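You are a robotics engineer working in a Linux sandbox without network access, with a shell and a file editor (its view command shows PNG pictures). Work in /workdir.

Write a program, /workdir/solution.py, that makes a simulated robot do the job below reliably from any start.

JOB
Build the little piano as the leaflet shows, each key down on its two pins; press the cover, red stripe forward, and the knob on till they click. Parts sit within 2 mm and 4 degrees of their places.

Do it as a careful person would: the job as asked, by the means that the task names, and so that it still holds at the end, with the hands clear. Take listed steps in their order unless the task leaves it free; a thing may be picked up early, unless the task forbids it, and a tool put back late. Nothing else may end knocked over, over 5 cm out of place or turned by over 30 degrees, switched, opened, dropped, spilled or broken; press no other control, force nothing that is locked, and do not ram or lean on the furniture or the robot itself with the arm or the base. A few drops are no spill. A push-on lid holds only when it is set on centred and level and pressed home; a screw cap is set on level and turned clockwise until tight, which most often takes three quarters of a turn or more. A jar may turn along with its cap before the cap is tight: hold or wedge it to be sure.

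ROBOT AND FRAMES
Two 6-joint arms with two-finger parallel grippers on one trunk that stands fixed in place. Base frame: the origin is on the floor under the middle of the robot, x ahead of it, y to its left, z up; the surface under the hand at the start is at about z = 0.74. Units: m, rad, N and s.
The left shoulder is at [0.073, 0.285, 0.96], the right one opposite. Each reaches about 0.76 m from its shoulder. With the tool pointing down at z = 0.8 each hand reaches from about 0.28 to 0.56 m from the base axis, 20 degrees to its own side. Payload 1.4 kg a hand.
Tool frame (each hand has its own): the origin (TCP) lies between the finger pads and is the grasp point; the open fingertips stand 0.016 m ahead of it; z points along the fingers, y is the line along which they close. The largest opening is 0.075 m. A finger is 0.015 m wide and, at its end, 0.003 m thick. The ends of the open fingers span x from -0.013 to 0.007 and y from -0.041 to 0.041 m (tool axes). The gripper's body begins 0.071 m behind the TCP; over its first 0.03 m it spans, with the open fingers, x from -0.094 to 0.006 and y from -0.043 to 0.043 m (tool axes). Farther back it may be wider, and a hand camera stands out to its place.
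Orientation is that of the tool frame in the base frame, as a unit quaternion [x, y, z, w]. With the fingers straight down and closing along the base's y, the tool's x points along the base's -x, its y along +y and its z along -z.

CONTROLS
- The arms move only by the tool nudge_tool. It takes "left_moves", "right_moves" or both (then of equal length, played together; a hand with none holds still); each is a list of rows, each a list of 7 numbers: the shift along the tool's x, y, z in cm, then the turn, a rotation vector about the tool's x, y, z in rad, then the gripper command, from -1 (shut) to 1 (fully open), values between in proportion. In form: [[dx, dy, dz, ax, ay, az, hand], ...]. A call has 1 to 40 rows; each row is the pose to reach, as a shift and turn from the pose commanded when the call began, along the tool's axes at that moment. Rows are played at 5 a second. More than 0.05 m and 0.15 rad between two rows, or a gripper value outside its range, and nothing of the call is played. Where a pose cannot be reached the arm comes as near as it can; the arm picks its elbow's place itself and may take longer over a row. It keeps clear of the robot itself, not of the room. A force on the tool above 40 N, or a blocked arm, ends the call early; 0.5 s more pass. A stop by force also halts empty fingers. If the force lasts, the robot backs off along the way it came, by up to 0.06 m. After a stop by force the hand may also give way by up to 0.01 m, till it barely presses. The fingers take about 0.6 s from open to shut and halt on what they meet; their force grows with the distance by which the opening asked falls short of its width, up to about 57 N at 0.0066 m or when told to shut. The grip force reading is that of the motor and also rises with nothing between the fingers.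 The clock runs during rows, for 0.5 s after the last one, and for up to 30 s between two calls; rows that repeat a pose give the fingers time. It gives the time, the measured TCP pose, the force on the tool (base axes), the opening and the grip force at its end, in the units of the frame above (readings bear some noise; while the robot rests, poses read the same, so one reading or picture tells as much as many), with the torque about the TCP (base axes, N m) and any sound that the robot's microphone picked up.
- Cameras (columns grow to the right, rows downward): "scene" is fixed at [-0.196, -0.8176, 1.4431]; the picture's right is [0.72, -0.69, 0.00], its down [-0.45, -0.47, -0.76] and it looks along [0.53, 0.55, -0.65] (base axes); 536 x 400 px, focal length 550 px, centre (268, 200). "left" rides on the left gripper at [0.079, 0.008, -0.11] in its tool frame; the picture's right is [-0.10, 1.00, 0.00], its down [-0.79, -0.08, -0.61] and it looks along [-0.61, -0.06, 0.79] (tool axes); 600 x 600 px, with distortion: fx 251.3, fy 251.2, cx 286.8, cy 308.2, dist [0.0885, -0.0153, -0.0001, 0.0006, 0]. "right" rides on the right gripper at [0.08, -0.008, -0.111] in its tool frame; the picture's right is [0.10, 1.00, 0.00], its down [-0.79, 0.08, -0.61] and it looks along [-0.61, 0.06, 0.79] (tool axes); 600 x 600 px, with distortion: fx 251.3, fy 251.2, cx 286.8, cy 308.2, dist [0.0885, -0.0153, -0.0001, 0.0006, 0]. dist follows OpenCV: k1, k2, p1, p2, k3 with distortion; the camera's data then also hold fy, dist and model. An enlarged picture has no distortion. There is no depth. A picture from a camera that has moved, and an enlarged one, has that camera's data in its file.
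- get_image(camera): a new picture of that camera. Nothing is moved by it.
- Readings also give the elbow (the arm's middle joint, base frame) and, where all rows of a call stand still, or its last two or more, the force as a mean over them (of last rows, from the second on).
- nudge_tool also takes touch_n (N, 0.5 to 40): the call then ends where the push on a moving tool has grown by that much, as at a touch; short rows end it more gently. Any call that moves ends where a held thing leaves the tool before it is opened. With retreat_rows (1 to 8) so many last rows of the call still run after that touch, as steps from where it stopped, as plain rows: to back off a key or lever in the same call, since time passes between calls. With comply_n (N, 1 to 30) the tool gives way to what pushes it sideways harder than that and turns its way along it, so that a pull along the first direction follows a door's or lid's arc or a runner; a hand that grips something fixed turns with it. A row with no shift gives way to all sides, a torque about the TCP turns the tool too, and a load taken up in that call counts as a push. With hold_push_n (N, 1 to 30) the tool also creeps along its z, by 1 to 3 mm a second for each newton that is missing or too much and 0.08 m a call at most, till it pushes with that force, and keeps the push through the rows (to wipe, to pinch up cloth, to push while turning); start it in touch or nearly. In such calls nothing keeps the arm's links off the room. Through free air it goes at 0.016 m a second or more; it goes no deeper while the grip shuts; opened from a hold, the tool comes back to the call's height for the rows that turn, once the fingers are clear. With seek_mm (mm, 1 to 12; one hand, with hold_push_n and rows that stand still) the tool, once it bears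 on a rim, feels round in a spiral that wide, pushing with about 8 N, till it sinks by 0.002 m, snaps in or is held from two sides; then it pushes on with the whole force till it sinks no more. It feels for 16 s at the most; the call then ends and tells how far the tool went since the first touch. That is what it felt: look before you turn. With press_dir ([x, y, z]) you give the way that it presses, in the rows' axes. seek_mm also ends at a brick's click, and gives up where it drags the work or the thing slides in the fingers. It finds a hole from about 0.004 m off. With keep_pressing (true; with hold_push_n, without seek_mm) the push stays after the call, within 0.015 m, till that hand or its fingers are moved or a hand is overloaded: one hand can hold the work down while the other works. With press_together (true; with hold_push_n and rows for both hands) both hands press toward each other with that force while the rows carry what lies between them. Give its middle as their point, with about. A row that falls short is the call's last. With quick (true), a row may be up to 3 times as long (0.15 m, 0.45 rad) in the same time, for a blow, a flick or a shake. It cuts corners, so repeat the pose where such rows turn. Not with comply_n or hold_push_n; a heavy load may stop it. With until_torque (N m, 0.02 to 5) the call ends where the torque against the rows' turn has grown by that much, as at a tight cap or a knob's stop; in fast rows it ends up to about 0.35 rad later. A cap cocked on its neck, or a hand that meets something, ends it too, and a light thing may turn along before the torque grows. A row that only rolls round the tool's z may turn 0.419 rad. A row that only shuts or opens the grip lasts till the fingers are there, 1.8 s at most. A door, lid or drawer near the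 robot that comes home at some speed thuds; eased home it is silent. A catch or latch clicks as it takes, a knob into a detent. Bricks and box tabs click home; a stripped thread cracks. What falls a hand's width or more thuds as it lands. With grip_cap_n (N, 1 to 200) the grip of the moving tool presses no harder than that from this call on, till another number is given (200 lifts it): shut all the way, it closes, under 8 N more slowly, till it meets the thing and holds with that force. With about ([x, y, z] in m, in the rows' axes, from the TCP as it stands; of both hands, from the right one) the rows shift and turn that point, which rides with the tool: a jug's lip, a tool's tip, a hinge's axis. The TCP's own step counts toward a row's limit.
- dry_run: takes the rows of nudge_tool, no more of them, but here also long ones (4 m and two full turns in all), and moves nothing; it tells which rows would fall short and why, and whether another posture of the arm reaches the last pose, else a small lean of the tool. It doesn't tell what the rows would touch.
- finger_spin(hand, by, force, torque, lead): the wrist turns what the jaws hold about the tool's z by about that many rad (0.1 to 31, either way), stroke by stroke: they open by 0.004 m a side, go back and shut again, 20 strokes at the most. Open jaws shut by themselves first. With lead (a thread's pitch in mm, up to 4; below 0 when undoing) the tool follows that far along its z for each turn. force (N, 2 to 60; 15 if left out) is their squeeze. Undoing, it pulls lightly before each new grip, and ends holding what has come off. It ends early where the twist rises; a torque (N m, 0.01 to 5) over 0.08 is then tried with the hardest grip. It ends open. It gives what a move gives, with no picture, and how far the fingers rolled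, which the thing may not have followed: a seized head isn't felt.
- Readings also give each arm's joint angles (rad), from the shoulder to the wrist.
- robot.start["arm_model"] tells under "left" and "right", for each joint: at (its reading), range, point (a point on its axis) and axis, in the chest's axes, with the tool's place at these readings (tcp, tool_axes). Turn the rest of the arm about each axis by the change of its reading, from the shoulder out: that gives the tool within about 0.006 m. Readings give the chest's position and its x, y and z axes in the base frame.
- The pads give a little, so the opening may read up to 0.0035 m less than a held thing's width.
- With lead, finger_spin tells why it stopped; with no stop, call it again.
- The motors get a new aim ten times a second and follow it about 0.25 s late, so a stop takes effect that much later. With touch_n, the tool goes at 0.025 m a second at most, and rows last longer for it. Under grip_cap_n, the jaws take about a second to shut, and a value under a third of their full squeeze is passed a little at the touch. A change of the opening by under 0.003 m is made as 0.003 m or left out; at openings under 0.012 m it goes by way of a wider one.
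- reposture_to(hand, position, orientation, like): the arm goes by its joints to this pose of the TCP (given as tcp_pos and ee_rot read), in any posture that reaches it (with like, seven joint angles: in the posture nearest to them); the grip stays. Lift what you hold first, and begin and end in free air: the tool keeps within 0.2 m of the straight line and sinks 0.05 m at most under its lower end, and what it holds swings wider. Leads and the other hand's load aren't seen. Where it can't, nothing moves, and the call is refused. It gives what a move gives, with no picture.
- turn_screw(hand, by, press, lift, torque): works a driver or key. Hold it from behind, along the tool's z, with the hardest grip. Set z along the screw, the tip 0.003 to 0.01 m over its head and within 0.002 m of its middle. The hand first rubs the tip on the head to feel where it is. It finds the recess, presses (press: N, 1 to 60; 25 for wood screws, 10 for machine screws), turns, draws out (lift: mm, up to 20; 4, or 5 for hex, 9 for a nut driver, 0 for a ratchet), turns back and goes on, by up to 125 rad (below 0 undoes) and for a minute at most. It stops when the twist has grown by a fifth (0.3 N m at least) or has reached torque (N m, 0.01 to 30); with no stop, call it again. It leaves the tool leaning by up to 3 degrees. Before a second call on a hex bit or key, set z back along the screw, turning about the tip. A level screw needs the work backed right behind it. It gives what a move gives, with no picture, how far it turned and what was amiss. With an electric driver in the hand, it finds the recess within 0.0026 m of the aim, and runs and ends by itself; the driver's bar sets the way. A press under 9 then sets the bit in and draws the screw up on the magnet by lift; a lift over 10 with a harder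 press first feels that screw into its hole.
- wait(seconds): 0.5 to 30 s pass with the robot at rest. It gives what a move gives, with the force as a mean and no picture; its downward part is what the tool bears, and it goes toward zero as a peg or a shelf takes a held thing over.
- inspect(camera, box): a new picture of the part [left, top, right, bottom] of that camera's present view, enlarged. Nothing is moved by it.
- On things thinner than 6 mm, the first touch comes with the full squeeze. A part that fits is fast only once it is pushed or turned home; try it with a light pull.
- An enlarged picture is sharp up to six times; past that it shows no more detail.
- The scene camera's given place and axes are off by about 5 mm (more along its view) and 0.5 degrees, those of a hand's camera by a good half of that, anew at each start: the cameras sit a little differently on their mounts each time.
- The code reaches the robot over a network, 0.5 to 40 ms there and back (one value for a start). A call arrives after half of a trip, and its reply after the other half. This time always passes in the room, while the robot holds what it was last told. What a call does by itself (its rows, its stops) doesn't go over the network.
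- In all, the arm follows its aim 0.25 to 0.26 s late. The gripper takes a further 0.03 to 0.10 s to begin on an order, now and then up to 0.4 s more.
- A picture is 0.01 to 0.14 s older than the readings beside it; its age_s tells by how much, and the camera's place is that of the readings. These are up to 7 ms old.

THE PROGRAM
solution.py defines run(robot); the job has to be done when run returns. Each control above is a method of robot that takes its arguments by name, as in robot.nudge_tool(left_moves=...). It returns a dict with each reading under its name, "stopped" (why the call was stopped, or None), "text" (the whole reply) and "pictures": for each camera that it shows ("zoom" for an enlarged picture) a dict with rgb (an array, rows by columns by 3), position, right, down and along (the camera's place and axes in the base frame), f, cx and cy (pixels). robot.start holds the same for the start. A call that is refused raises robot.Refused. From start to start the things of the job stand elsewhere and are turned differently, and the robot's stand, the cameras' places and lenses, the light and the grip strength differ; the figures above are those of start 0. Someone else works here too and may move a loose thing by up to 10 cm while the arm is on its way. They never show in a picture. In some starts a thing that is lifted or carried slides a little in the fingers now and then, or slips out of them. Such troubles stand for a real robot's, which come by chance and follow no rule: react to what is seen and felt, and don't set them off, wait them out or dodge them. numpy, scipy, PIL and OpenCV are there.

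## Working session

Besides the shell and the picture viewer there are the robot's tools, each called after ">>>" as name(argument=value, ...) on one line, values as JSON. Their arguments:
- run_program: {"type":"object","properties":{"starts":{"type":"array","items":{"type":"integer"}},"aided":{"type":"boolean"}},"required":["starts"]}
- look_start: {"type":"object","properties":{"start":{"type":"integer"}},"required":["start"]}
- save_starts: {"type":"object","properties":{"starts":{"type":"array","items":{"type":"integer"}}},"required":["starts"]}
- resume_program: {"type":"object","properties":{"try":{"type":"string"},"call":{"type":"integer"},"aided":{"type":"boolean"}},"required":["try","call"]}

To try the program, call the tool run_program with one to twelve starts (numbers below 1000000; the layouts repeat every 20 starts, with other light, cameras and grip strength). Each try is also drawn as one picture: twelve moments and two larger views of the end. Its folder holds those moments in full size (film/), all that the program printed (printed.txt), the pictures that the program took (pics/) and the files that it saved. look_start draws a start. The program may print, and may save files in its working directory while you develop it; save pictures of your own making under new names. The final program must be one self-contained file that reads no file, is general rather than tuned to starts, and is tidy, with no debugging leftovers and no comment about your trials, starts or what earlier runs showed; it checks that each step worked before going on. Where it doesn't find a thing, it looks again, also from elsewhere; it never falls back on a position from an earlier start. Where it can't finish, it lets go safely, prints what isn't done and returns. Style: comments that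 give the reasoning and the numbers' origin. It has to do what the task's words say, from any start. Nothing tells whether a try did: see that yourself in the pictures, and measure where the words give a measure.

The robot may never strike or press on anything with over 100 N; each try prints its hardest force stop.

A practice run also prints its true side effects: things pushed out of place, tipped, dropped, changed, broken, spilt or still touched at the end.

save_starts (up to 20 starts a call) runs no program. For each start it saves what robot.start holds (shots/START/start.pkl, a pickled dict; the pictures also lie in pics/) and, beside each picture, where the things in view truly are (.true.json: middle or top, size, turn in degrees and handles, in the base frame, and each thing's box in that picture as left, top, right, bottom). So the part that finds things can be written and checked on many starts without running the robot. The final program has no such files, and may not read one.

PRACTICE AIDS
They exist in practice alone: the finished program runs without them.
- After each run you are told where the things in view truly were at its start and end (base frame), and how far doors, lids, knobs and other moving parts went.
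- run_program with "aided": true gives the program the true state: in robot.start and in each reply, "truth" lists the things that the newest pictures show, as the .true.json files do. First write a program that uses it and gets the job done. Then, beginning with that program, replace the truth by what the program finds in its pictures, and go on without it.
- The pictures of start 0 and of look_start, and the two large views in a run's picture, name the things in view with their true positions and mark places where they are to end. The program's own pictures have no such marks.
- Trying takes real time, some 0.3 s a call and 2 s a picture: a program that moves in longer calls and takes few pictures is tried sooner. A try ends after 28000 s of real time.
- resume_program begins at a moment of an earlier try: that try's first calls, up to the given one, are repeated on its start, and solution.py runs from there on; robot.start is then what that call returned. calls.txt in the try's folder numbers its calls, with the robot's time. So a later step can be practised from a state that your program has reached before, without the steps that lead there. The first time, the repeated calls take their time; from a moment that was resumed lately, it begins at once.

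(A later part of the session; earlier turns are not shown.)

>>> run_program(starts=[300,301,302,303,304,305,306,307,308,309,310,311])

```text
start 300: the program ran to its end; ended at 1033 s after 613 calls; force stops 0; side effects: none; picture: runs/066_start300/film.png
truly, at the start (base frame, m): key bed middle [0.332, -0.132, 0.765], turned 173.0 degrees; c note key middle [0.272, 0.136, 0.752], turned 0.0 degrees; sharp key middle [0.367, -0.357, 0.758], turned -88.0 degrees; d note key middle [0.479, 0.14, 0.752], turned 2.0 degrees; sharp key middle [0.367, -0.403, 0.758], turned -91.0 degrees; e note key middle [0.22, 0.134, 0.752], turned 2.0 degrees; f note key middle [0.376, 0.138, 0.752], turned 3.0 degrees; sharp key middle [0.366, -0.449, 0.758], turned -90.0 degrees; g note key middle [0.324, 0.137, 0.752], turned 1.0 degrees; sharp key middle [0.366, -0.495, 0.758], turned -92.0 degrees; a note key middle [0.427, 0.139, 0.752], turned 0.0 degrees; sharp key middle [0.366, -0.541, 0.758], turned -89.0 degrees; b note key middle [0.219, -0.428, 0.752], turned 179.0 degrees; top c note key middle [0.271, -0.428, 0.752], turned -179.0 degrees; key cover middle [0.479, -0.449, 0.754], turned -90.0 degrees; volume knob middle [0.347, 0.262, 0.753], turned -89.0 degrees
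truly, at the end (base frame, m): key bed middle [0.286, -0.102, 0.765], turned -88.0 degrees; c note key middle [0.277, -0.035, 0.767], turned -88.0 degrees; sharp key middle [0.303, -0.072, 0.773], turned -88.0 degrees; d note key middle [0.278, -0.059, 0.767], turned -88.0 degrees; sharp key middle [0.306, -0.167, 0.773], turned -88.0 degrees; e note key middle [0.279, -0.083, 0.767], turned -88.0 degrees; f note key middle [0.28, -0.106, 0.767], turned -88.0 degrees; sharp key middle [0.305, -0.114, 0.773], turned -88.0 degrees; g note key middle [0.281, -0.13, 0.767], turned -88.0 degrees; sharp key middle [0.302, -0.044, 0.773], turned -88.0 degrees; a note key middle [0.281, -0.153, 0.767], turned -88.0 degrees; sharp key middle [0.305, -0.14, 0.773], turned -88.0 degrees; b note key middle [0.282, -0.177, 0.767], turned -88.0 degrees; top c note key middle [0.283, -0.2, 0.767], turned -88.0 degrees; key cover middle [0.358, -0.115, 0.788], turned -88.0 degrees; volume knob middle [0.263, -0.001, 0.788], turned -81.0 degrees
built

start 301: the program ran to its end; ended at 1185 s after 672 calls; force stops 0; side effects: none; picture: runs/066_start301/film.png
truly, at the start (base frame, m): key bed middle [0.304, -0.035, 0.765], turned 81.0 degrees; c note key middle [0.27, 0.238, 0.752], turned -1.0 degrees; sharp key middle [0.362, -0.248, 0.758], turned -88.0 degrees; d note key middle [0.478, 0.238, 0.752], turned 1.0 degrees; sharp key middle [0.362, -0.294, 0.758], turned -91.0 degrees; e note key middle [0.218, 0.238, 0.752], turned 1.0 degrees; f note key middle [0.374, 0.238, 0.752], turned 2.0 degrees; sharp key middle [0.363, -0.34, 0.758], turned -90.0 degrees; g note key middle [0.323, 0.248, 0.752], turned -3.0 degrees; sharp key middle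 [0.362, -0.386, 0.758], turned -92.0 degrees; a note key middle [0.426, 0.238, 0.752], turned -1.0 degrees; sharp key middle [0.294, -0.426, 0.758], turned 91.0 degrees; b note key middle [0.215, -0.32, 0.752], turned 179.0 degrees; top c note key middle [0.267, -0.32, 0.752], turned -179.0 degrees; key cover middle [0.475, -0.34, 0.754], turned -90.0 degrees; volume knob middle [0.348, 0.363, 0.753], turned -90.0 degrees
truly, at the end (base frame, m): key bed middle [0.295, -0.036, 0.765], turned -92.0 degrees; c note key middle [0.292, 0.03, 0.767], turned -92.0 degrees; sharp key middle [0.312, -0.076, 0.773], turned -92.0 degrees; d note key middle [0.29, 0.007, 0.767], turned -91.0 degrees; sharp key middle [0.313, -0.049, 0.773], turned -92.0 degrees; e note key middle [0.29, -0.016, 0.767], turned -92.0 degrees; f note key middle [0.289, -0.04, 0.767], turned -92.0 degrees; sharp key middle [0.316, 0.02, 0.773], turned -92.0 degrees; g note key middle [0.288, -0.063, 0.767], turned -92.0 degrees; sharp key middle [0.315, -0.008, 0.773], turned -92.0 degrees; a note key middle [0.288, -0.087, 0.767], turned -92.0 degrees; sharp key middle [0.312, -0.103, 0.773], turned -92.0 degrees; b note key middle [0.287, -0.11, 0.767], turned -92.0 degrees; top c note key middle [0.286, -0.134, 0.767], turned -92.0 degrees; key cover middle [0.366, -0.054, 0.788], turned -92.0 degrees; volume knob middle [0.28, 0.066, 0.788], turned -106.0 degrees
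built

start 302: the program ran to its end; ended at 1012 s after 611 calls; force stops 0; side effects: none; picture: runs/066_start302/film.png
truly, at the start (base frame, m): key bed middle [0.421, -0.09, 0.765], turned -149.0 degrees; c note key middle [0.374, 0.207, 0.752], turned -3.0 degrees; sharp key middle [0.462, -0.298, 0.758], turned -88.0 degrees; d note key middle [0.582, 0.201, 0.752], turned -1.0 degrees; sharp key middle [0.462, -0.344, 0.758], turned -91.0 degrees; e note key middle [0.322, 0.208, 0.752], turned -1.0 degrees; f note key middle [0.478, 0.204, 0.752], turned 0.0 degrees; sharp key middle [0.463, -0.39, 0.758], turned -90.0 degrees; g note key middle [0.426, 0.205, 0.752], turned -2.0 degrees; sharp key middle [0.462, -0.436, 0.758], turned -92.0 degrees; a note key middle [0.53, 0.202, 0.752], turned -3.0 degrees; sharp key middle [0.462, -0.482, 0.758], turned -89.0 degrees; b note key middle [0.315, -0.37, 0.752], turned 179.0 degrees; top c note key middle [0.367, -0.37, 0.752], turned -179.0 degrees; key cover middle [0.575, -0.39, 0.754], turned -90.0 degrees; volume knob middle [0.515, 0.32, 0.753], turned -7.0 degrees
truly, at the end (base frame, m): key bed middle [0.386, -0.045, 0.765], turned -93.0 degrees; c note key middle [0.383, 0.022, 0.767], turned -93.0 degrees; sharp key middle [0.401, -0.112, 0.773], turned -93.0 degrees; d note key middle [0.382, -0.001, 0.767], turned -93.0 degrees; sharp key middle [0.403, -0.085, 0.773], turned -93.0 degrees; e note key middle [0.381, -0.026, 0.767], turned -93.0 degrees; f note key middle [0.38, -0.048, 0.767], turned -93.0 degrees; sharp key middle [0.404, -0.058, 0.773], turned -93.0 degrees; g note key middle [0.379, -0.072, 0.767], turned -93.0 degrees; sharp key middle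 [0.407, 0.011, 0.773], turned -92.0 degrees; a note key middle [0.378, -0.095, 0.767], turned -93.0 degrees; sharp key middle [0.406, -0.017, 0.773], turned -93.0 degrees; b note key middle [0.377, -0.12, 0.767], turned -93.0 degrees; top c note key middle [0.376, -0.143, 0.767], turned -92.0 degrees; key cover middle [0.457, -0.064, 0.788], turned -93.0 degrees; volume knob middle [0.372, 0.058, 0.788], turned -13.0 degrees
built

start 303: the program ran to its end; ended at 1289 s after 728 calls; force stops 0; side effects: none; picture: runs/066_start303/film.png
truly, at the start (base frame, m): key bed middle [0.472, 0.038, 0.765], turned -14.0 degrees; c note key middle [0.367, 0.34, 0.752], turned -4.0 degrees; sharp key middle [0.46, -0.149, 0.758], turned -85.0 degrees; d note key middle [0.574, 0.328, 0.752], turned -2.0 degrees; sharp key middle [0.462, -0.195, 0.758], turned -88.0 degrees; e note key middle [0.315, 0.343, 0.752], turned -2.0 degrees; f note key middle [0.47, 0.334, 0.752], turned -1.0 degrees; sharp key middle [0.465, -0.224, 0.758], turned 95.0 degrees; g note key middle [0.418, 0.337, 0.752], turned -3.0 degrees; sharp key middle [0.467, -0.287, 0.758], turned -89.0 degrees; a note key middle [0.454, 0.467, 0.752], turned 87.0 degrees; sharp key middle [0.469, -0.333, 0.758], turned -86.0 degrees; b note key middle [0.316, -0.229, 0.752], turned -178.0 degrees; top c note key middle [0.364, -0.272, 0.752], turned 180.0 degrees; key cover middle [0.577, -0.235, 0.754], turned -87.0 degrees; volume knob middle [0.582, 0.441, 0.753], turned -39.0 degrees
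truly, at the end (base frame, m): key bed middle [0.38, 0.022, 0.765], turned -88.0 degrees; c note key middle [0.373, 0.088, 0.767], turned -88.0 degrees; sharp key middle [0.399, 0.01, 0.773], turned -88.0 degrees; d note key middle [0.373, 0.065, 0.767], turned -88.0 degrees; sharp key middle [0.398, 0.051, 0.773], turned -89.0 degrees; e note key middle [0.374, 0.041, 0.767], turned -88.0 degrees; f note key middle [0.375, 0.017, 0.767], turned -88.0 degrees; sharp key middle [0.401, -0.044, 0.773], turned -88.0 degrees; g note key middle [0.375, -0.006, 0.767], turned -88.0 degrees; sharp key middle [0.397, 0.079, 0.773], turned -88.0 degrees; a note key middle [0.376, -0.03, 0.767], turned -88.0 degrees; sharp key middle [0.4, -0.017, 0.773], turned -88.0 degrees; b note key middle [0.376, -0.053, 0.767], turned -88.0 degrees; top c note key middle [0.378, -0.077, 0.767], turned -88.0 degrees; key cover middle [0.452, 0.008, 0.788], turned -88.0 degrees; volume knob middle [0.359, 0.123, 0.788], turned -54.0 degrees
built

start 304: the program ran to its end; ended at 1162 s after 678 calls; force stops 0; side effects: none; picture: runs/066_start304/film.png
truly, at the start (base frame, m): key bed middle [0.439, -0.056, 0.765], turned -3.0 degrees; c note key middle [0.419, 0.246, 0.752], turned -2.0 degrees; sharp key middle [0.514, -0.258, 0.758], turned -89.0 degrees; d note key middle [0.627, 0.243, 0.752], turned 0.0 degrees; sharp key middle [0.514, -0.304, 0.758], turned -92.0 degrees; e note key middle [0.367, 0.247, 0.752], turned 0.0 degrees; f note key middle [0.523, 0.245, 0.752], turned 1.0 degrees; sharp key middle [0.513, -0.35, 0.758], turned -91.0 degrees; g note key middle [0.471, 0.245, 0.752], turned -1.0 degrees; sharp key middle [0.512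, -0.396, 0.758], turned -93.0 degrees; a note key middle [0.575, 0.244, 0.752], turned -2.0 degrees; sharp key middle [0.512, -0.442, 0.758], turned -90.0 degrees; b note key middle [0.366, -0.328, 0.752], turned 178.0 degrees; top c note key middle [0.418, -0.328, 0.752], turned -180.0 degrees; key cover middle [0.625, -0.351, 0.754], turned -91.0 degrees; volume knob middle [0.499, 0.37, 0.753], turned -91.0 degrees
truly, at the end (base frame, m): key bed middle [0.424, -0.026, 0.765], turned -89.0 degrees; c note key middle [0.417, 0.04, 0.767], turned -89.0 degrees; sharp key middle [0.442, -0.065, 0.773], turned -89.0 degrees; d note key middle [0.417, 0.017, 0.767], turned -89.0 degrees; sharp key middle [0.442, -0.039, 0.773], turned -89.0 degrees; e note key middle [0.417, -0.007, 0.767], turned -89.0 degrees; f note key middle [0.418, -0.031, 0.767], turned -89.0 degrees; sharp key middle [0.443, -0.092, 0.773], turned -90.0 degrees; g note key middle [0.418, -0.054, 0.767], turned -89.0 degrees; sharp key middle [0.442, 0.003, 0.773], turned -89.0 degrees; a note key middle [0.418, -0.077, 0.767], turned -89.0 degrees; sharp key middle [0.442, 0.031, 0.773], turned -89.0 degrees; b note key middle [0.418, -0.101, 0.767], turned -89.0 degrees; top c note key middle [0.419, -0.124, 0.767], turned -89.0 degrees; key cover middle [0.495, -0.041, 0.788], turned -89.0 degrees; volume knob middle [0.404, 0.075, 0.788], turned -102.0 degrees
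built

start 305: the program ran to its end; ended at 978 s after 633 calls; force stops 0; side effects: none; picture: runs/066_start305/film.png
truly, at the start (base frame, m): key bed middle [0.398, 0.016, 0.765], turned -95.0 degrees; c note key middle [0.314, 0.307, 0.752], turned -2.0 degrees; sharp key middle [0.412, -0.198, 0.758], turned -88.0 degrees; d note key middle [0.522, 0.303, 0.752], turned 0.0 degrees; sharp key middle [0.412, -0.244, 0.758], turned -91.0 degrees; e note key middle [0.262, 0.308, 0.752], turned 0.0 degrees; f note key middle [0.418, 0.305, 0.752], turned 1.0 degrees; sharp key middle [0.413, -0.29, 0.758], turned -90.0 degrees; g note key middle [0.37, 0.342, 0.752], turned 2.0 degrees; sharp key middle [0.412, -0.336, 0.758], turned -92.0 degrees; a note key middle [0.47, 0.304, 0.752], turned -2.0 degrees; sharp key middle [0.412, -0.382, 0.758], turned -89.0 degrees; b note key middle [0.265, -0.27, 0.752], turned 179.0 degrees; top c note key middle [0.317, -0.27, 0.752], turned -179.0 degrees; key cover middle [0.525, -0.29, 0.754], turned -90.0 degrees; volume knob middle [0.47, 0.42, 0.753], turned 56.0 degrees
truly, at the end (base frame, m): key bed middle [0.336, -0.019, 0.765], turned -88.0 degrees; c note key middle [0.327, 0.047, 0.767], turned -87.0 degrees; sharp key middle [0.353, 0.01, 0.773], turned -87.0 degrees; d note key middle [0.328, 0.024, 0.767], turned -88.0 degrees; sharp key middle [0.358, -0.085, 0.773], turned -87.0 degrees; e note key middle [0.329, 0.0, 0.767], turned -88.0 degrees; f note key middle [0.33, -0.023, 0.767], turned -88.0 degrees; sharp key middle [0.352, 0.039, 0.773], turned -88.0 degrees; g note key middle [0.331, -0.047, 0.767], turned -88.0 degrees; sharp key middle [0.355, -0.031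, 0.773], turned -87.0 degrees; a note key middle [0.332, -0.07, 0.767], turned -88.0 degrees; sharp key middle [0.357, -0.057, 0.773], turned -87.0 degrees; b note key middle [0.333, -0.094, 0.767], turned -88.0 degrees; top c note key middle [0.335, -0.117, 0.767], turned -88.0 degrees; key cover middle [0.408, -0.032, 0.788], turned -88.0 degrees; volume knob middle [0.313, 0.082, 0.788], turned 41.0 degrees
built

start 306: the program ran to its end; ended at 1111 s after 725 calls; force stops 1, the hardest at 40 N; side effects: none; picture: runs/066_start306/film.png
truly, at the start (base frame, m): key bed middle [0.335, 0.064, 0.765], turned -84.0 degrees; c note key middle [0.274, 0.35, 0.752], turned -4.0 degrees; sharp key middle [0.385, -0.138, 0.758], turned 73.0 degrees; d note key middle [0.482, 0.34, 0.752], turned -2.0 degrees; sharp key middle [0.363, -0.194, 0.758], turned -91.0 degrees; e note key middle [0.222, 0.352, 0.752], turned -2.0 degrees; f note key middle [0.394, 0.428, 0.753], turned -3.0 degrees; sharp key middle [0.382, -0.245, 0.758], turned -91.0 degrees; g note key middle [0.326, 0.347, 0.752], turned -3.0 degrees; sharp key middle [0.363, -0.286, 0.758], turned -92.0 degrees; a note key middle [0.43, 0.343, 0.752], turned -4.0 degrees; sharp key middle [0.363, -0.332, 0.758], turned -89.0 degrees; b note key middle [0.215, -0.22, 0.752], turned 179.0 degrees; top c note key middle [0.271, -0.272, 0.752], turned 180.0 degrees; key cover middle [0.475, -0.24, 0.754], turned -90.0 degrees; volume knob middle [0.474, 0.451, 0.753], turned 73.0 degrees
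truly, at the end (base frame, m): key bed middle [0.276, 0.045, 0.765], turned -87.0 degrees; c note key middle [0.267, 0.111, 0.767], turned -87.0 degrees; sharp key middle [0.297, -0.021, 0.773], turned -88.0 degrees; d note key middle [0.267, 0.088, 0.767], turned -87.0 degrees; sharp key middle [0.292, 0.102, 0.773], turned -87.0 degrees; e note key middle [0.269, 0.064, 0.767], turned -87.0 degrees; f note key middle [0.27, 0.041, 0.767], turned -87.0 degrees; sharp key middle [0.296, 0.007, 0.773], turned -87.0 degrees; sharp key middle [0.293, 0.074, 0.773], turned -87.0 degrees; sharp key middle [0.295, 0.033, 0.773], turned -87.0 degrees; b note key middle [0.273, -0.03, 0.767], turned -87.0 degrees; top c note key middle [0.274, -0.053, 0.767], turned -87.0 degrees; key cover middle [0.348, 0.032, 0.788], turned -87.0 degrees; volume knob middle [0.253, 0.146, 0.788], turned 53.0 degrees; green key tray middle [0.356, 0.365, 0.746], turned -95.0 degrees; beige key tray middle [0.348, -0.24, 0.746], turned -90.0 degrees
built

start 307: the program ran to its end; ended at 3532 s after 1847 calls; force stops 0; side effects: none; picture: runs/066_start307/film.png
truly, at the start (base frame, m): key bed middle [0.475, 0.01, 0.765], turned -97.0 degrees; c note key middle [0.367, 0.283, 0.752], turned -1.0 degrees; sharp key middle [0.461, -0.21, 0.758], turned -87.0 degrees; d note key middle [0.58, 0.353, 0.752], turned -173.0 degrees; sharp key middle [0.462, -0.256, 0.758], turned -90.0 degrees; e note key middle [0.315, 0.283, 0.752], turned 1.0 degrees; f note key middle [0.471, 0.283, 0.752], turned 2.0 degrees; sharp key middle [0.463, -0.302, 0.758], turned -89.0 degrees; g note key middle [0.419, 0.283, 0.752], turned 0.0 degrees; sharp key middle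 [0.464, -0.348, 0.758], turned -91.0 degrees; a note key middle [0.523, 0.283, 0.752], turned -1.0 degrees; sharp key middle [0.465, -0.394, 0.758], turned -88.0 degrees; b note key middle [0.311, -0.261, 0.752], turned 8.0 degrees; top c note key middle [0.367, -0.284, 0.752], turned -178.0 degrees; key cover middle [0.575, -0.3, 0.754], turned -89.0 degrees; volume knob middle [0.445, 0.408, 0.753], turned -90.0 degrees
truly, at the end (base frame, m): key bed middle [0.419, -0.014, 0.765], turned -97.0 degrees; c note key middle [0.367, 0.308, 0.752], turned 4.0 degrees; sharp key middle [0.461, -0.21, 0.758], turned -87.0 degrees; d note key middle [0.58, 0.353, 0.752], turned -173.0 degrees; sharp key middle [0.462, -0.256, 0.758], turned -90.0 degrees; e note key middle [0.315, 0.283, 0.752], turned 1.0 degrees; f note key middle [0.471, 0.283, 0.752], turned 2.0 degrees; sharp key middle [0.463, -0.302, 0.758], turned -89.0 degrees; g note key middle [0.419, 0.283, 0.752], turned 0.0 degrees; sharp key middle [0.464, -0.348, 0.758], turned -91.0 degrees; a note key middle [0.523, 0.283, 0.752], turned -1.0 degrees; sharp key middle [0.465, -0.394, 0.758], turned -88.0 degrees; b note key middle [0.311, -0.261, 0.752], turned 8.0 degrees; top c note key middle [0.367, -0.284, 0.752], turned -178.0 degrees; key cover middle [0.575, -0.3, 0.754], turned -89.0 degrees; volume knob middle [0.445, 0.408, 0.753], turned -90.0 degrees
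the C would not go in 0

start 308: the program ran to its end; ended at 1090 s after 675 calls; force stops 0; side effects: none; picture: runs/066_start308/film.png
truly, at the start (base frame, m): key bed middle [0.405, 0.003, 0.765], turned -17.0 degrees; c note key middle [0.32, 0.288, 0.752], turned -1.0 degrees; sharp key middle [0.417, -0.207, 0.758], turned -87.0 degrees; d note key middle [0.528, 0.288, 0.752], turned 1.0 degrees; sharp key middle [0.417, -0.253, 0.758], turned -90.0 degrees; e note key middle [0.268, 0.288, 0.752], turned 1.0 degrees; f note key middle [0.424, 0.288, 0.752], turned 2.0 degrees; sharp key middle [0.418, -0.299, 0.758], turned -89.0 degrees; g note key middle [0.372, 0.288, 0.752], turned 0.0 degrees; sharp key middle [0.418, -0.345, 0.758], turned -91.0 degrees; a note key middle [0.476, 0.288, 0.752], turned -1.0 degrees; sharp key middle [0.419, -0.391, 0.758], turned -88.0 degrees; b note key middle [0.27, -0.281, 0.752], turned 180.0 degrees; top c note key middle [0.322, -0.28, 0.752], turned -178.0 degrees; key cover middle [0.53, -0.298, 0.754], turned -89.0 degrees; volume knob middle [0.398, 0.413, 0.753], turned -90.0 degrees
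truly, at the end (base frame, m): key bed middle [0.342, -0.011, 0.765], turned -90.0 degrees; c note key middle [0.336, 0.055, 0.767], turned -90.0 degrees; sharp key middle [0.361, 0.046, 0.773], turned -90.0 degrees; d note key middle [0.336, 0.032, 0.767], turned -90.0 degrees; sharp key middle [0.361, -0.051, 0.773], turned -90.0 degrees; e note key middle [0.336, 0.008, 0.767], turned -90.0 degrees; f note key middle [0.336, -0.016, 0.767], turned -90.0 degrees; sharp key middle [0.361, -0.078, 0.773], turned -90.0 degrees; g note key middle [0.336, -0.04, 0.767], turned -90.0 degrees; sharp key middle [0.361, -0.024, 0.773], turned -90.0 degrees; a note key middle [0.336, -0.063, 0.767], turned -90.0 degrees; sharp key middle [0.361, 0.017, 0.773], turned -90.0 degrees; b note key middle [0.337, -0.086, 0.767], turned -90.0 degrees; top c note key middle [0.336, -0.11, 0.767], turned -90.0 degrees; key cover middle [0.414, -0.027, 0.788], turned -90.0 degrees; volume knob middle [0.324, 0.09, 0.788], turned -109.0 degrees
built

start 309: the program ran to its end; ended at 1074 s after 654 calls; force stops 0; side effects: none; picture: runs/066_start309/film.png
truly, at the start (base frame, m): key bed middle [0.341, -0.075, 0.765], turned -91.0 degrees; c note key middle [0.32, 0.188, 0.752], turned -1.0 degrees; sharp key middle [0.414, -0.294, 0.758], turned -86.0 degrees; d note key middle [0.528, 0.188, 0.752], turned 1.0 degrees; sharp key middle [0.416, -0.34, 0.758], turned -89.0 degrees; e note key middle [0.268, 0.188, 0.752], turned 1.0 degrees; f note key middle [0.424, 0.188, 0.752], turned 2.0 degrees; sharp key middle [0.417, -0.386, 0.758], turned -88.0 degrees; g note key middle [0.372, 0.188, 0.752], turned 0.0 degrees; sharp key middle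 [0.419, -0.432, 0.758], turned -90.0 degrees; a note key middle [0.476, 0.188, 0.752], turned -1.0 degrees; sharp key middle [0.42, -0.478, 0.758], turned -87.0 degrees; b note key middle [0.269, -0.371, 0.752], turned -179.0 degrees; top c note key middle [0.321, -0.369, 0.752], turned -177.0 degrees; key cover middle [0.53, -0.382, 0.754], turned -88.0 degrees; volume knob middle [0.398, 0.313, 0.753], turned -90.0 degrees
truly, at the end (base frame, m): key bed middle [0.332, -0.059, 0.765], turned -90.0 degrees; c note key middle [0.325, 0.007, 0.767], turned -90.0 degrees; sharp key middle [0.35, -0.125, 0.773], turned -90.0 degrees; d note key middle [0.326, -0.016, 0.767], turned -90.0 degrees; sharp key middle [0.35, -0.03, 0.773], turned -90.0 degrees; e note key middle [0.325, -0.039, 0.767], turned -90.0 degrees; f note key middle [0.326, -0.063, 0.767], turned -90.0 degrees; sharp key middle [0.351, -0.002, 0.773], turned -90.0 degrees; g note key middle [0.326, -0.087, 0.767], turned -90.0 degrees; sharp key middle [0.35, -0.072, 0.773], turned -90.0 degrees; a note key middle [0.326, -0.11, 0.767], turned -90.0 degrees; sharp key middle [0.35, -0.099, 0.773], turned -90.0 degrees; b note key middle [0.326, -0.134, 0.767], turned -90.0 degrees; top c note key middle [0.326, -0.157, 0.767], turned -90.0 degrees; key cover middle [0.403, -0.075, 0.788], turned -90.0 degrees; volume knob middle [0.313, 0.043, 0.788], turned -93.0 degrees
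built

start 310: the program ran to its end; ended at 1114 s after 644 calls; force stops 0; side effects: none; picture: runs/066_start310/film.png
truly, at the start (base frame, m): key bed middle [0.467, -0.033, 0.765], turned 1.0 degrees; c note key middle [0.37, 0.238, 0.752], turned -1.0 degrees; sharp key middle [0.474, -0.255, 0.758], turned -89.0 degrees; d note key middle [0.578, 0.238, 0.752], turned 1.0 degrees; sharp key middle [0.473, -0.301, 0.758], turned -92.0 degrees; e note key middle [0.318, 0.238, 0.752], turned 1.0 degrees; f note key middle [0.474, 0.238, 0.752], turned 2.0 degrees; sharp key middle [0.471, -0.347, 0.758], turned -91.0 degrees; g note key middle [0.422, 0.238, 0.752], turned 0.0 degrees; sharp key middle [0.468, -0.409, 0.758], turned 88.0 degrees; a note key middle [0.526, 0.238, 0.752], turned -1.0 degrees; sharp key middle [0.469, -0.439, 0.758], turned -90.0 degrees; b note key middle [0.324, -0.324, 0.752], turned 178.0 degrees; top c note key middle [0.376, -0.325, 0.752], turned 180.0 degrees; key cover middle [0.584, -0.35, 0.754], turned -91.0 degrees; volume knob middle [0.527, 0.367, 0.753], turned 24.0 degrees
truly, at the end (base frame, m): key bed middle [0.374, -0.006, 0.765], turned -92.0 degrees; c note key middle [0.37, 0.06, 0.767], turned -92.0 degrees; sharp key middle [0.392, -0.02, 0.773], turned -92.0 degrees; d note key middle [0.369, 0.037, 0.767], turned -92.0 degrees; sharp key middle [0.395, 0.05, 0.773], turned -93.0 degrees; e note key middle [0.369, 0.013, 0.767], turned -93.0 degrees; f note key middle [0.367, -0.01, 0.767], turned -92.0 degrees; sharp key middle [0.39, -0.046, 0.773], turned -93.0 degrees; g note key middle [0.366, -0.033, 0.767], turned -93.0 degrees; sharp key middle [0.389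, -0.073, 0.773], turned -93.0 degrees; a note key middle [0.365, -0.057, 0.767], turned -93.0 degrees; sharp key middle [0.393, 0.022, 0.773], turned -93.0 degrees; b note key middle [0.364, -0.081, 0.767], turned -93.0 degrees; top c note key middle [0.363, -0.104, 0.767], turned -93.0 degrees; key cover middle [0.444, -0.025, 0.788], turned -93.0 degrees; volume knob middle [0.359, 0.096, 0.788], turned 14.0 degrees
built

start 311: the program ran to its end; ended at 1210 s after 701 calls; force stops 0; side effects: none; picture: runs/066_start311/film.png
truly, at the start (base frame, m): key bed middle [0.509, -0.026, 0.765], turned 164.0 degrees; c note key middle [0.425, 0.235, 0.752], turned 1.0 degrees; sharp key middle [0.512, -0.248, 0.758], turned -88.0 degrees; d note key middle [0.633, 0.241, 0.752], turned 3.0 degrees; sharp key middle [0.512, -0.294, 0.758], turned -91.0 degrees; e note key middle [0.373, 0.233, 0.752], turned 3.0 degrees; f note key middle [0.529, 0.238, 0.752], turned 4.0 degrees; sharp key middle [0.513, -0.34, 0.758], turned -90.0 degrees; g note key middle [0.477, 0.236, 0.752], turned 2.0 degrees; sharp key middle [0.512, -0.386, 0.758], turned -92.0 degrees; a note key middle [0.581, 0.239, 0.752], turned 1.0 degrees; sharp key middle [0.512, -0.432, 0.758], turned -89.0 degrees; b note key middle [0.365, -0.32, 0.752], turned 179.0 degrees; top c note key middle [0.417, -0.32, 0.752], turned -179.0 degrees; key cover middle [0.625, -0.34, 0.754], turned -90.0 degrees; volume knob middle [0.633, 0.363, 0.753], turned 146.0 degrees
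truly, at the end (base frame, m): key bed middle [0.429, -0.022, 0.765], turned -90.0 degrees; c note key middle [0.423, 0.045, 0.767], turned -90.0 degrees; sharp key middle [0.447, -0.088, 0.773], turned -90.0 degrees; d note key middle [0.422, 0.021, 0.767], turned -90.0 degrees; sharp key middle [0.447, -0.061, 0.773], turned -90.0 degrees; e note key middle [0.423, -0.002, 0.767], turned -90.0 degrees; f note key middle [0.422, -0.026, 0.767], turned -90.0 degrees; sharp key middle [0.447, -0.034, 0.773], turned -90.0 degrees; g note key middle [0.422, -0.05, 0.767], turned -90.0 degrees; sharp key middle [0.447, 0.035, 0.773], turned -90.0 degrees; a note key middle [0.422, -0.073, 0.767], turned -90.0 degrees; sharp key middle [0.447, 0.007, 0.773], turned -90.0 degrees; b note key middle [0.422, -0.097, 0.767], turned -90.0 degrees; top c note key middle [0.423, -0.12, 0.767], turned -90.0 degrees; key cover middle [0.5, -0.038, 0.788], turned -90.0 degrees; volume knob middle [0.41, 0.08, 0.788], turned 139.0 degrees
built
```

```bash
cd /workdir; head -110 runs/066_start307/log.txt | cut -c1-200; wc -l runs/066_start307/log.txt
```

```text
  15 bed view left 0.84
  25 bed view left 0.81
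  32 bed view left 0.75
  41 bed view left 0.84
  46 bed view left 0.71
  52 bed view left 0.83
  53 fingers left [85.4 87.6] [-3.5  0.3  2.5  0.1  0.1 -0.1]
  63 bed view right 0.79
  72 bed view right 0.80
  82 bed view right 0.82
  88 bed view right 0.82
  95 bed view right 0.85
 101 bed view right 0.80
 103 fingers right [85.  94.9] [ 1.6 -2.8 -2.5  0.4 -0.2  0. ]
 107 calibrated [ 1.3  1.7  0.8  2.3  1.2 61.1  2.8  0.9  1.3  0.9  1.9  0.2] -0.15 [-90.8   4.7   2.8  65.7  10.9  -6.8] [-49.5   1.3   2.6  -9.9  31.9  17.2]
 141 survey [382.3 265. ] {} A94/100 F93/100 G92/100 E90/100 C89/100 D93/100 knob90/100
 176 survey [482.3 265. ] {} A91/100 D94/100 F89/100 G90/100 C92/100 knob86/100
 213 survey [ 382.3 -325. ] {} B92/100 top C91/100 cover66/100 sharp83/76 sharp63/61 sharp74/58 sharp85/58 sharp69/72
 250 survey [ 482.3 -325. ] {} top C92/100 cover87/100 sharp61/66 sharp73/75 sharp83/81 sharp80/58 sharp84/50
 254 survey [295.3 262.1] {'distance': 280.0} G95/100 C93/100 E93/100
 260 survey [ 313.3 -270. ] {'distance': 280.0} B92/100 top C92/100
 260 CHECKPOINT 94 stock
 260 CHECKPOINT 94 C
 261 bed at [ 429.4  -40.8  743.8   -0.    -0.  -100.6] 9.28 goal [356.5 -41.  743.8   0.    0.  -90. ] 1.43
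 261 stroke left 44.80 [-117.4   14.    36.  -127.3  127.3    0. ] 8 8
 265    bed [4.2 6.9] [ 4.6  0.8  3.3  0.2 -0.8 -1. ]
 274 bed at [ 429.7  -42.   743.5   -0.1   -0.  -100.4] 9.42 goal [356.5 -27.3 743.5   0.    0.  -90. ] 1.46
 274 stroke left 44.80 [-117.4   14.    36.  -127.3  127.3    0. ] 8 8
 279    bed [5.  8.6] [ 4.7 -2.   4.5  0.1 -0.6 -1.2]
 287 bed at [ 429.7  -42.2  743.4   -0.1   -0.  -100.4] 9.46 goal [356.5 -27.4 743.4   0.    0.  -90. ] 1.46
 287 stroke left 44.80 [-117.4   14.    36.  -127.3  127.3    0. ] 8 8
 291    bed [5. 7.] [ 4.8 -2.4  4.7  0.2 -0.5 -1.2]
 296 bed at [ 429.6  -42.4  743.6   -0.2   -0.1 -100.4] 9.48 goal [356.5 -27.7 743.6   0.    0.  -90. ] 1.46
 296 stroke left 44.80 [-117.4   14.    36.  -127.3  127.3    0. ] 8 8
 301    bed [4.9 6.7] [ 4.6 -2.2  4.7  0.2 -0.5 -1.3]
 308 bed at [ 429.3  -42.4  743.5   -0.2    0.  -100.4] 9.54 goal [356.5 -27.7 743.5   0.    0.  -90. ] 1.46
 308 stroke left 44.80 [-117.4   14.    36.  -127.3  127.3    0. ] 8 8
 313    bed [4.5 7.1] [ 5.6 -0.1  3.7  0.2 -0.7 -1.6]
 318 bed at [ 429.5  -42.2  743.6   -0.1   -0.  -100.4] 9.45 goal [356.5 -27.5 743.6   0.    0.  -90. ] 1.46
 318 stroke left 44.80 [-117.4   14.    36.  -127.3  127.3    0. ] 8 8
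 322    bed [4.4 6.9] [ 6.2 -1.2  2.9  0.2 -0.8 -1.6]
 328 pick C left back0 pitch10 slant0 cost0.3 room 20.00
 332    again 0.94 1.00 [ 0.8  0.   0.5 -0.1 -0.   0. ] 743.83
 332    rim 0.01
 333    land [-1.9 -0.8 -2.6] [ 2.  -5.5 -0.4  0.9 -0.2 -1.5] 273
 334    closer 0.94 [-0.4 -0.4 -0.1  0.1 -0.3  0. ]
 334    at pick [-1.6 -0.7 -1.2]
 335    width 12.00 [   0.     1.4   24.1 -122.   122.    10.7]
 342    bed [3.8 3.9] [ 4.4 -0.8  5.3  0.2 -0.2 -1.1]
 355    bed [5.  4.2] [-0.6 11.  -6.2  0.   0.4 -0.1]
 368    bed [5.2 3. ] [12.6  0.   2.  -0.2  0.   1.4]
 381    bed [5.1 3.6] [ 6.5  0.8  5.2  0.3 -0.1  0.3]
 391    bed [4.9 2.3] [ 7.7  1.5  3.2  0.1 -0.2 -0.6]
 402    bed [19.   2.9] [ 0.9 11.6 -6.3  0.3  0.9 -0.5]
 408 set down [346.  288.9 744.    0.    0.    0. ]
 413    clutter 0
 415    land [-1.2  0.2 -1.1] [ 2.5 -7.6 -0.9 -0.2 -1.6  1.6] 276
 417 pick C left back0 pitch10 slant0 cost0.3 room 20.00
 419    again 0.94 1.00 [ 0.3  1.3  0.9  0.3 -1.2  0.3] 744.92
 419    rim 0.03
 420    land [-0.6 -0.3  0.1] [ 2.5 -8.1  0.1 -2.7 -0.4  1.7] 267
 422    closer 0.94 [ 0.2 -1.3 -0.8 -0.  -0.  -0.1]
 422    at pick [-0.4  0.2 -0.4]
 424    width 12.00 [   0.     2.4   24.9 -122.1  122.1   10.6]
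 430    bed [8.8 5.1] [-0.   2.4  1.8  0.1  0.   0.4]
 444    bed [3.7 6.3] [ 0.5 10.5 -6.1  0.2  0.4 -0.1]
 461    bed [16.   3.5] [-0.7 10.9 -5.9 -0.1  0.6 -0.1]
 475    bed [23.8  2.3] [ 0.7  2.4  2.1  0.1 -0.2 -0.1]
 488    bed [13.3  3.6] [-0.9  1.7  2.3  0.1 -0.1  0.5]
 501    bed [5.8 4.5] [ 0.5  0.7  3.6  0.2 -0.3  0.1]
 509 set down [346.  288.9 744.    0.    0.    0. ]
 514    clutter 0
 516    land [ 0.1 -0.3 -0.1] [  1.1 -10.    2.3  -4.8   2.7   1.1] 276
 518 pick C left back0 pitch10 slant0 cost0.3 room 20.00
 520    again 0.94 1.00 [-0.1  0.9  1.   0.2 -1.2  0.2] 745.05
 520    rim 0.02
 522    land [-1.2  0.5 -0.4] [ 0.7 -9.7  0.8 -5.   1.5 -0.3] 268
 523    closer 0.94 [ 0.2 -1.2 -1.2  0.  -0.2 -0. ]
 523    at pick [0.2 0.6 0.4]
 524    width 12.00 [   0.     2.7   25.6 -122.   122.    10.9]
 531    bed [7.3 5.2] [ 0.1  1.5  1.9  0.2 -0.1  0.4]
 544    bed [3.2 4.2] [11.  -0.1  3.9  0.   0.1  1.3]
 557    bed [5.4 3.6] [15.7  7.8 -3.1 -0.2  0.1 -2.8]
 570    bed [11.3  2.1] [ 0.1 11.3 -6.8 -0.   0.6 -0.3]
 583    bed [7.  2.8] [-1.3  1.5  2.5  0.2 -0.1  0.2]
 596    bed [3.7 2.3] [ 8.4  1.5  3.8  0.2 -0.2 -0.7]
 603 set down [346.  288.9 744.    0.    0.    0. ]
 608    clutter 0
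 610    land [0.6 0.2 0.6] [ 0.8 -9.5  2.7 -6.9  0.7  1.2] 276
 613 pick C left back0 pitch10 slant0 cost0.3 room 20.00
 616    again 0.94 1.00 [ 0.2  1.   1.2  0.3 -1.5  0.4] 745.18
 616    rim 0.02
 617    land [ 0.1 -0.8  0. ] [ 2.8 -8.8  1.6 -4.9  0.2 -1.3] 268
 618    closer 0.94 [-0.4 -1.6 -1.3  0.   0.1 -0.3]
 619    at pick [-0.   1.1  0. ]
 619    width 12.10 [   0.     3.4   25.3 -122.   122.    10.7]
 626    bed [3.9 4.3] [ 0.9  1.4  1.8  0.1 -0.1  0.3]
 639    bed [8.1 3.7] [-0.2  3.   1.   0.1  0.   0.4]
 650    bed [15.4  4.3] [-0.8 11.1 -5.6  0.1  0.5 -0.5]
 661    bed [10.7  2.3] [ 0.5  2.7  0.9  0.1 -0.1  0.2]
 674    bed [16.1  3.1] [ 0.6 11.7 -6.9  0.2  1.   0.1]
 687    bed [12.6  4.1] [ 1.2  1.1  3.1  0.1 -0.2  0.4]
 694 set down [346.  288.9 744.    0.    0.    0. ]
 699    clutter 0
 701    land [-0.6  0.  -0.4] [ 3.2 -8.2 -0.6 -3.3 -0.4  0.4] 276
 704 pick C left back0 pitch10 slant0 cost0.3 room 20.00
 706    again 0.94 1.00 [ 0.7  0.5  1.1  0.3 -1.2 -0. ] 745.05
 706    rim 0.02
 707    land [ 0.5 -0.4  0.7] [ 4.4 -7.8  1.1 -5.4 -1.  -0. ] 269
 709    closer 0.94 [-0.5 -0.1 -1.1  0.   0.1 -0.1]
426 runs/066_start307/log.txt
```

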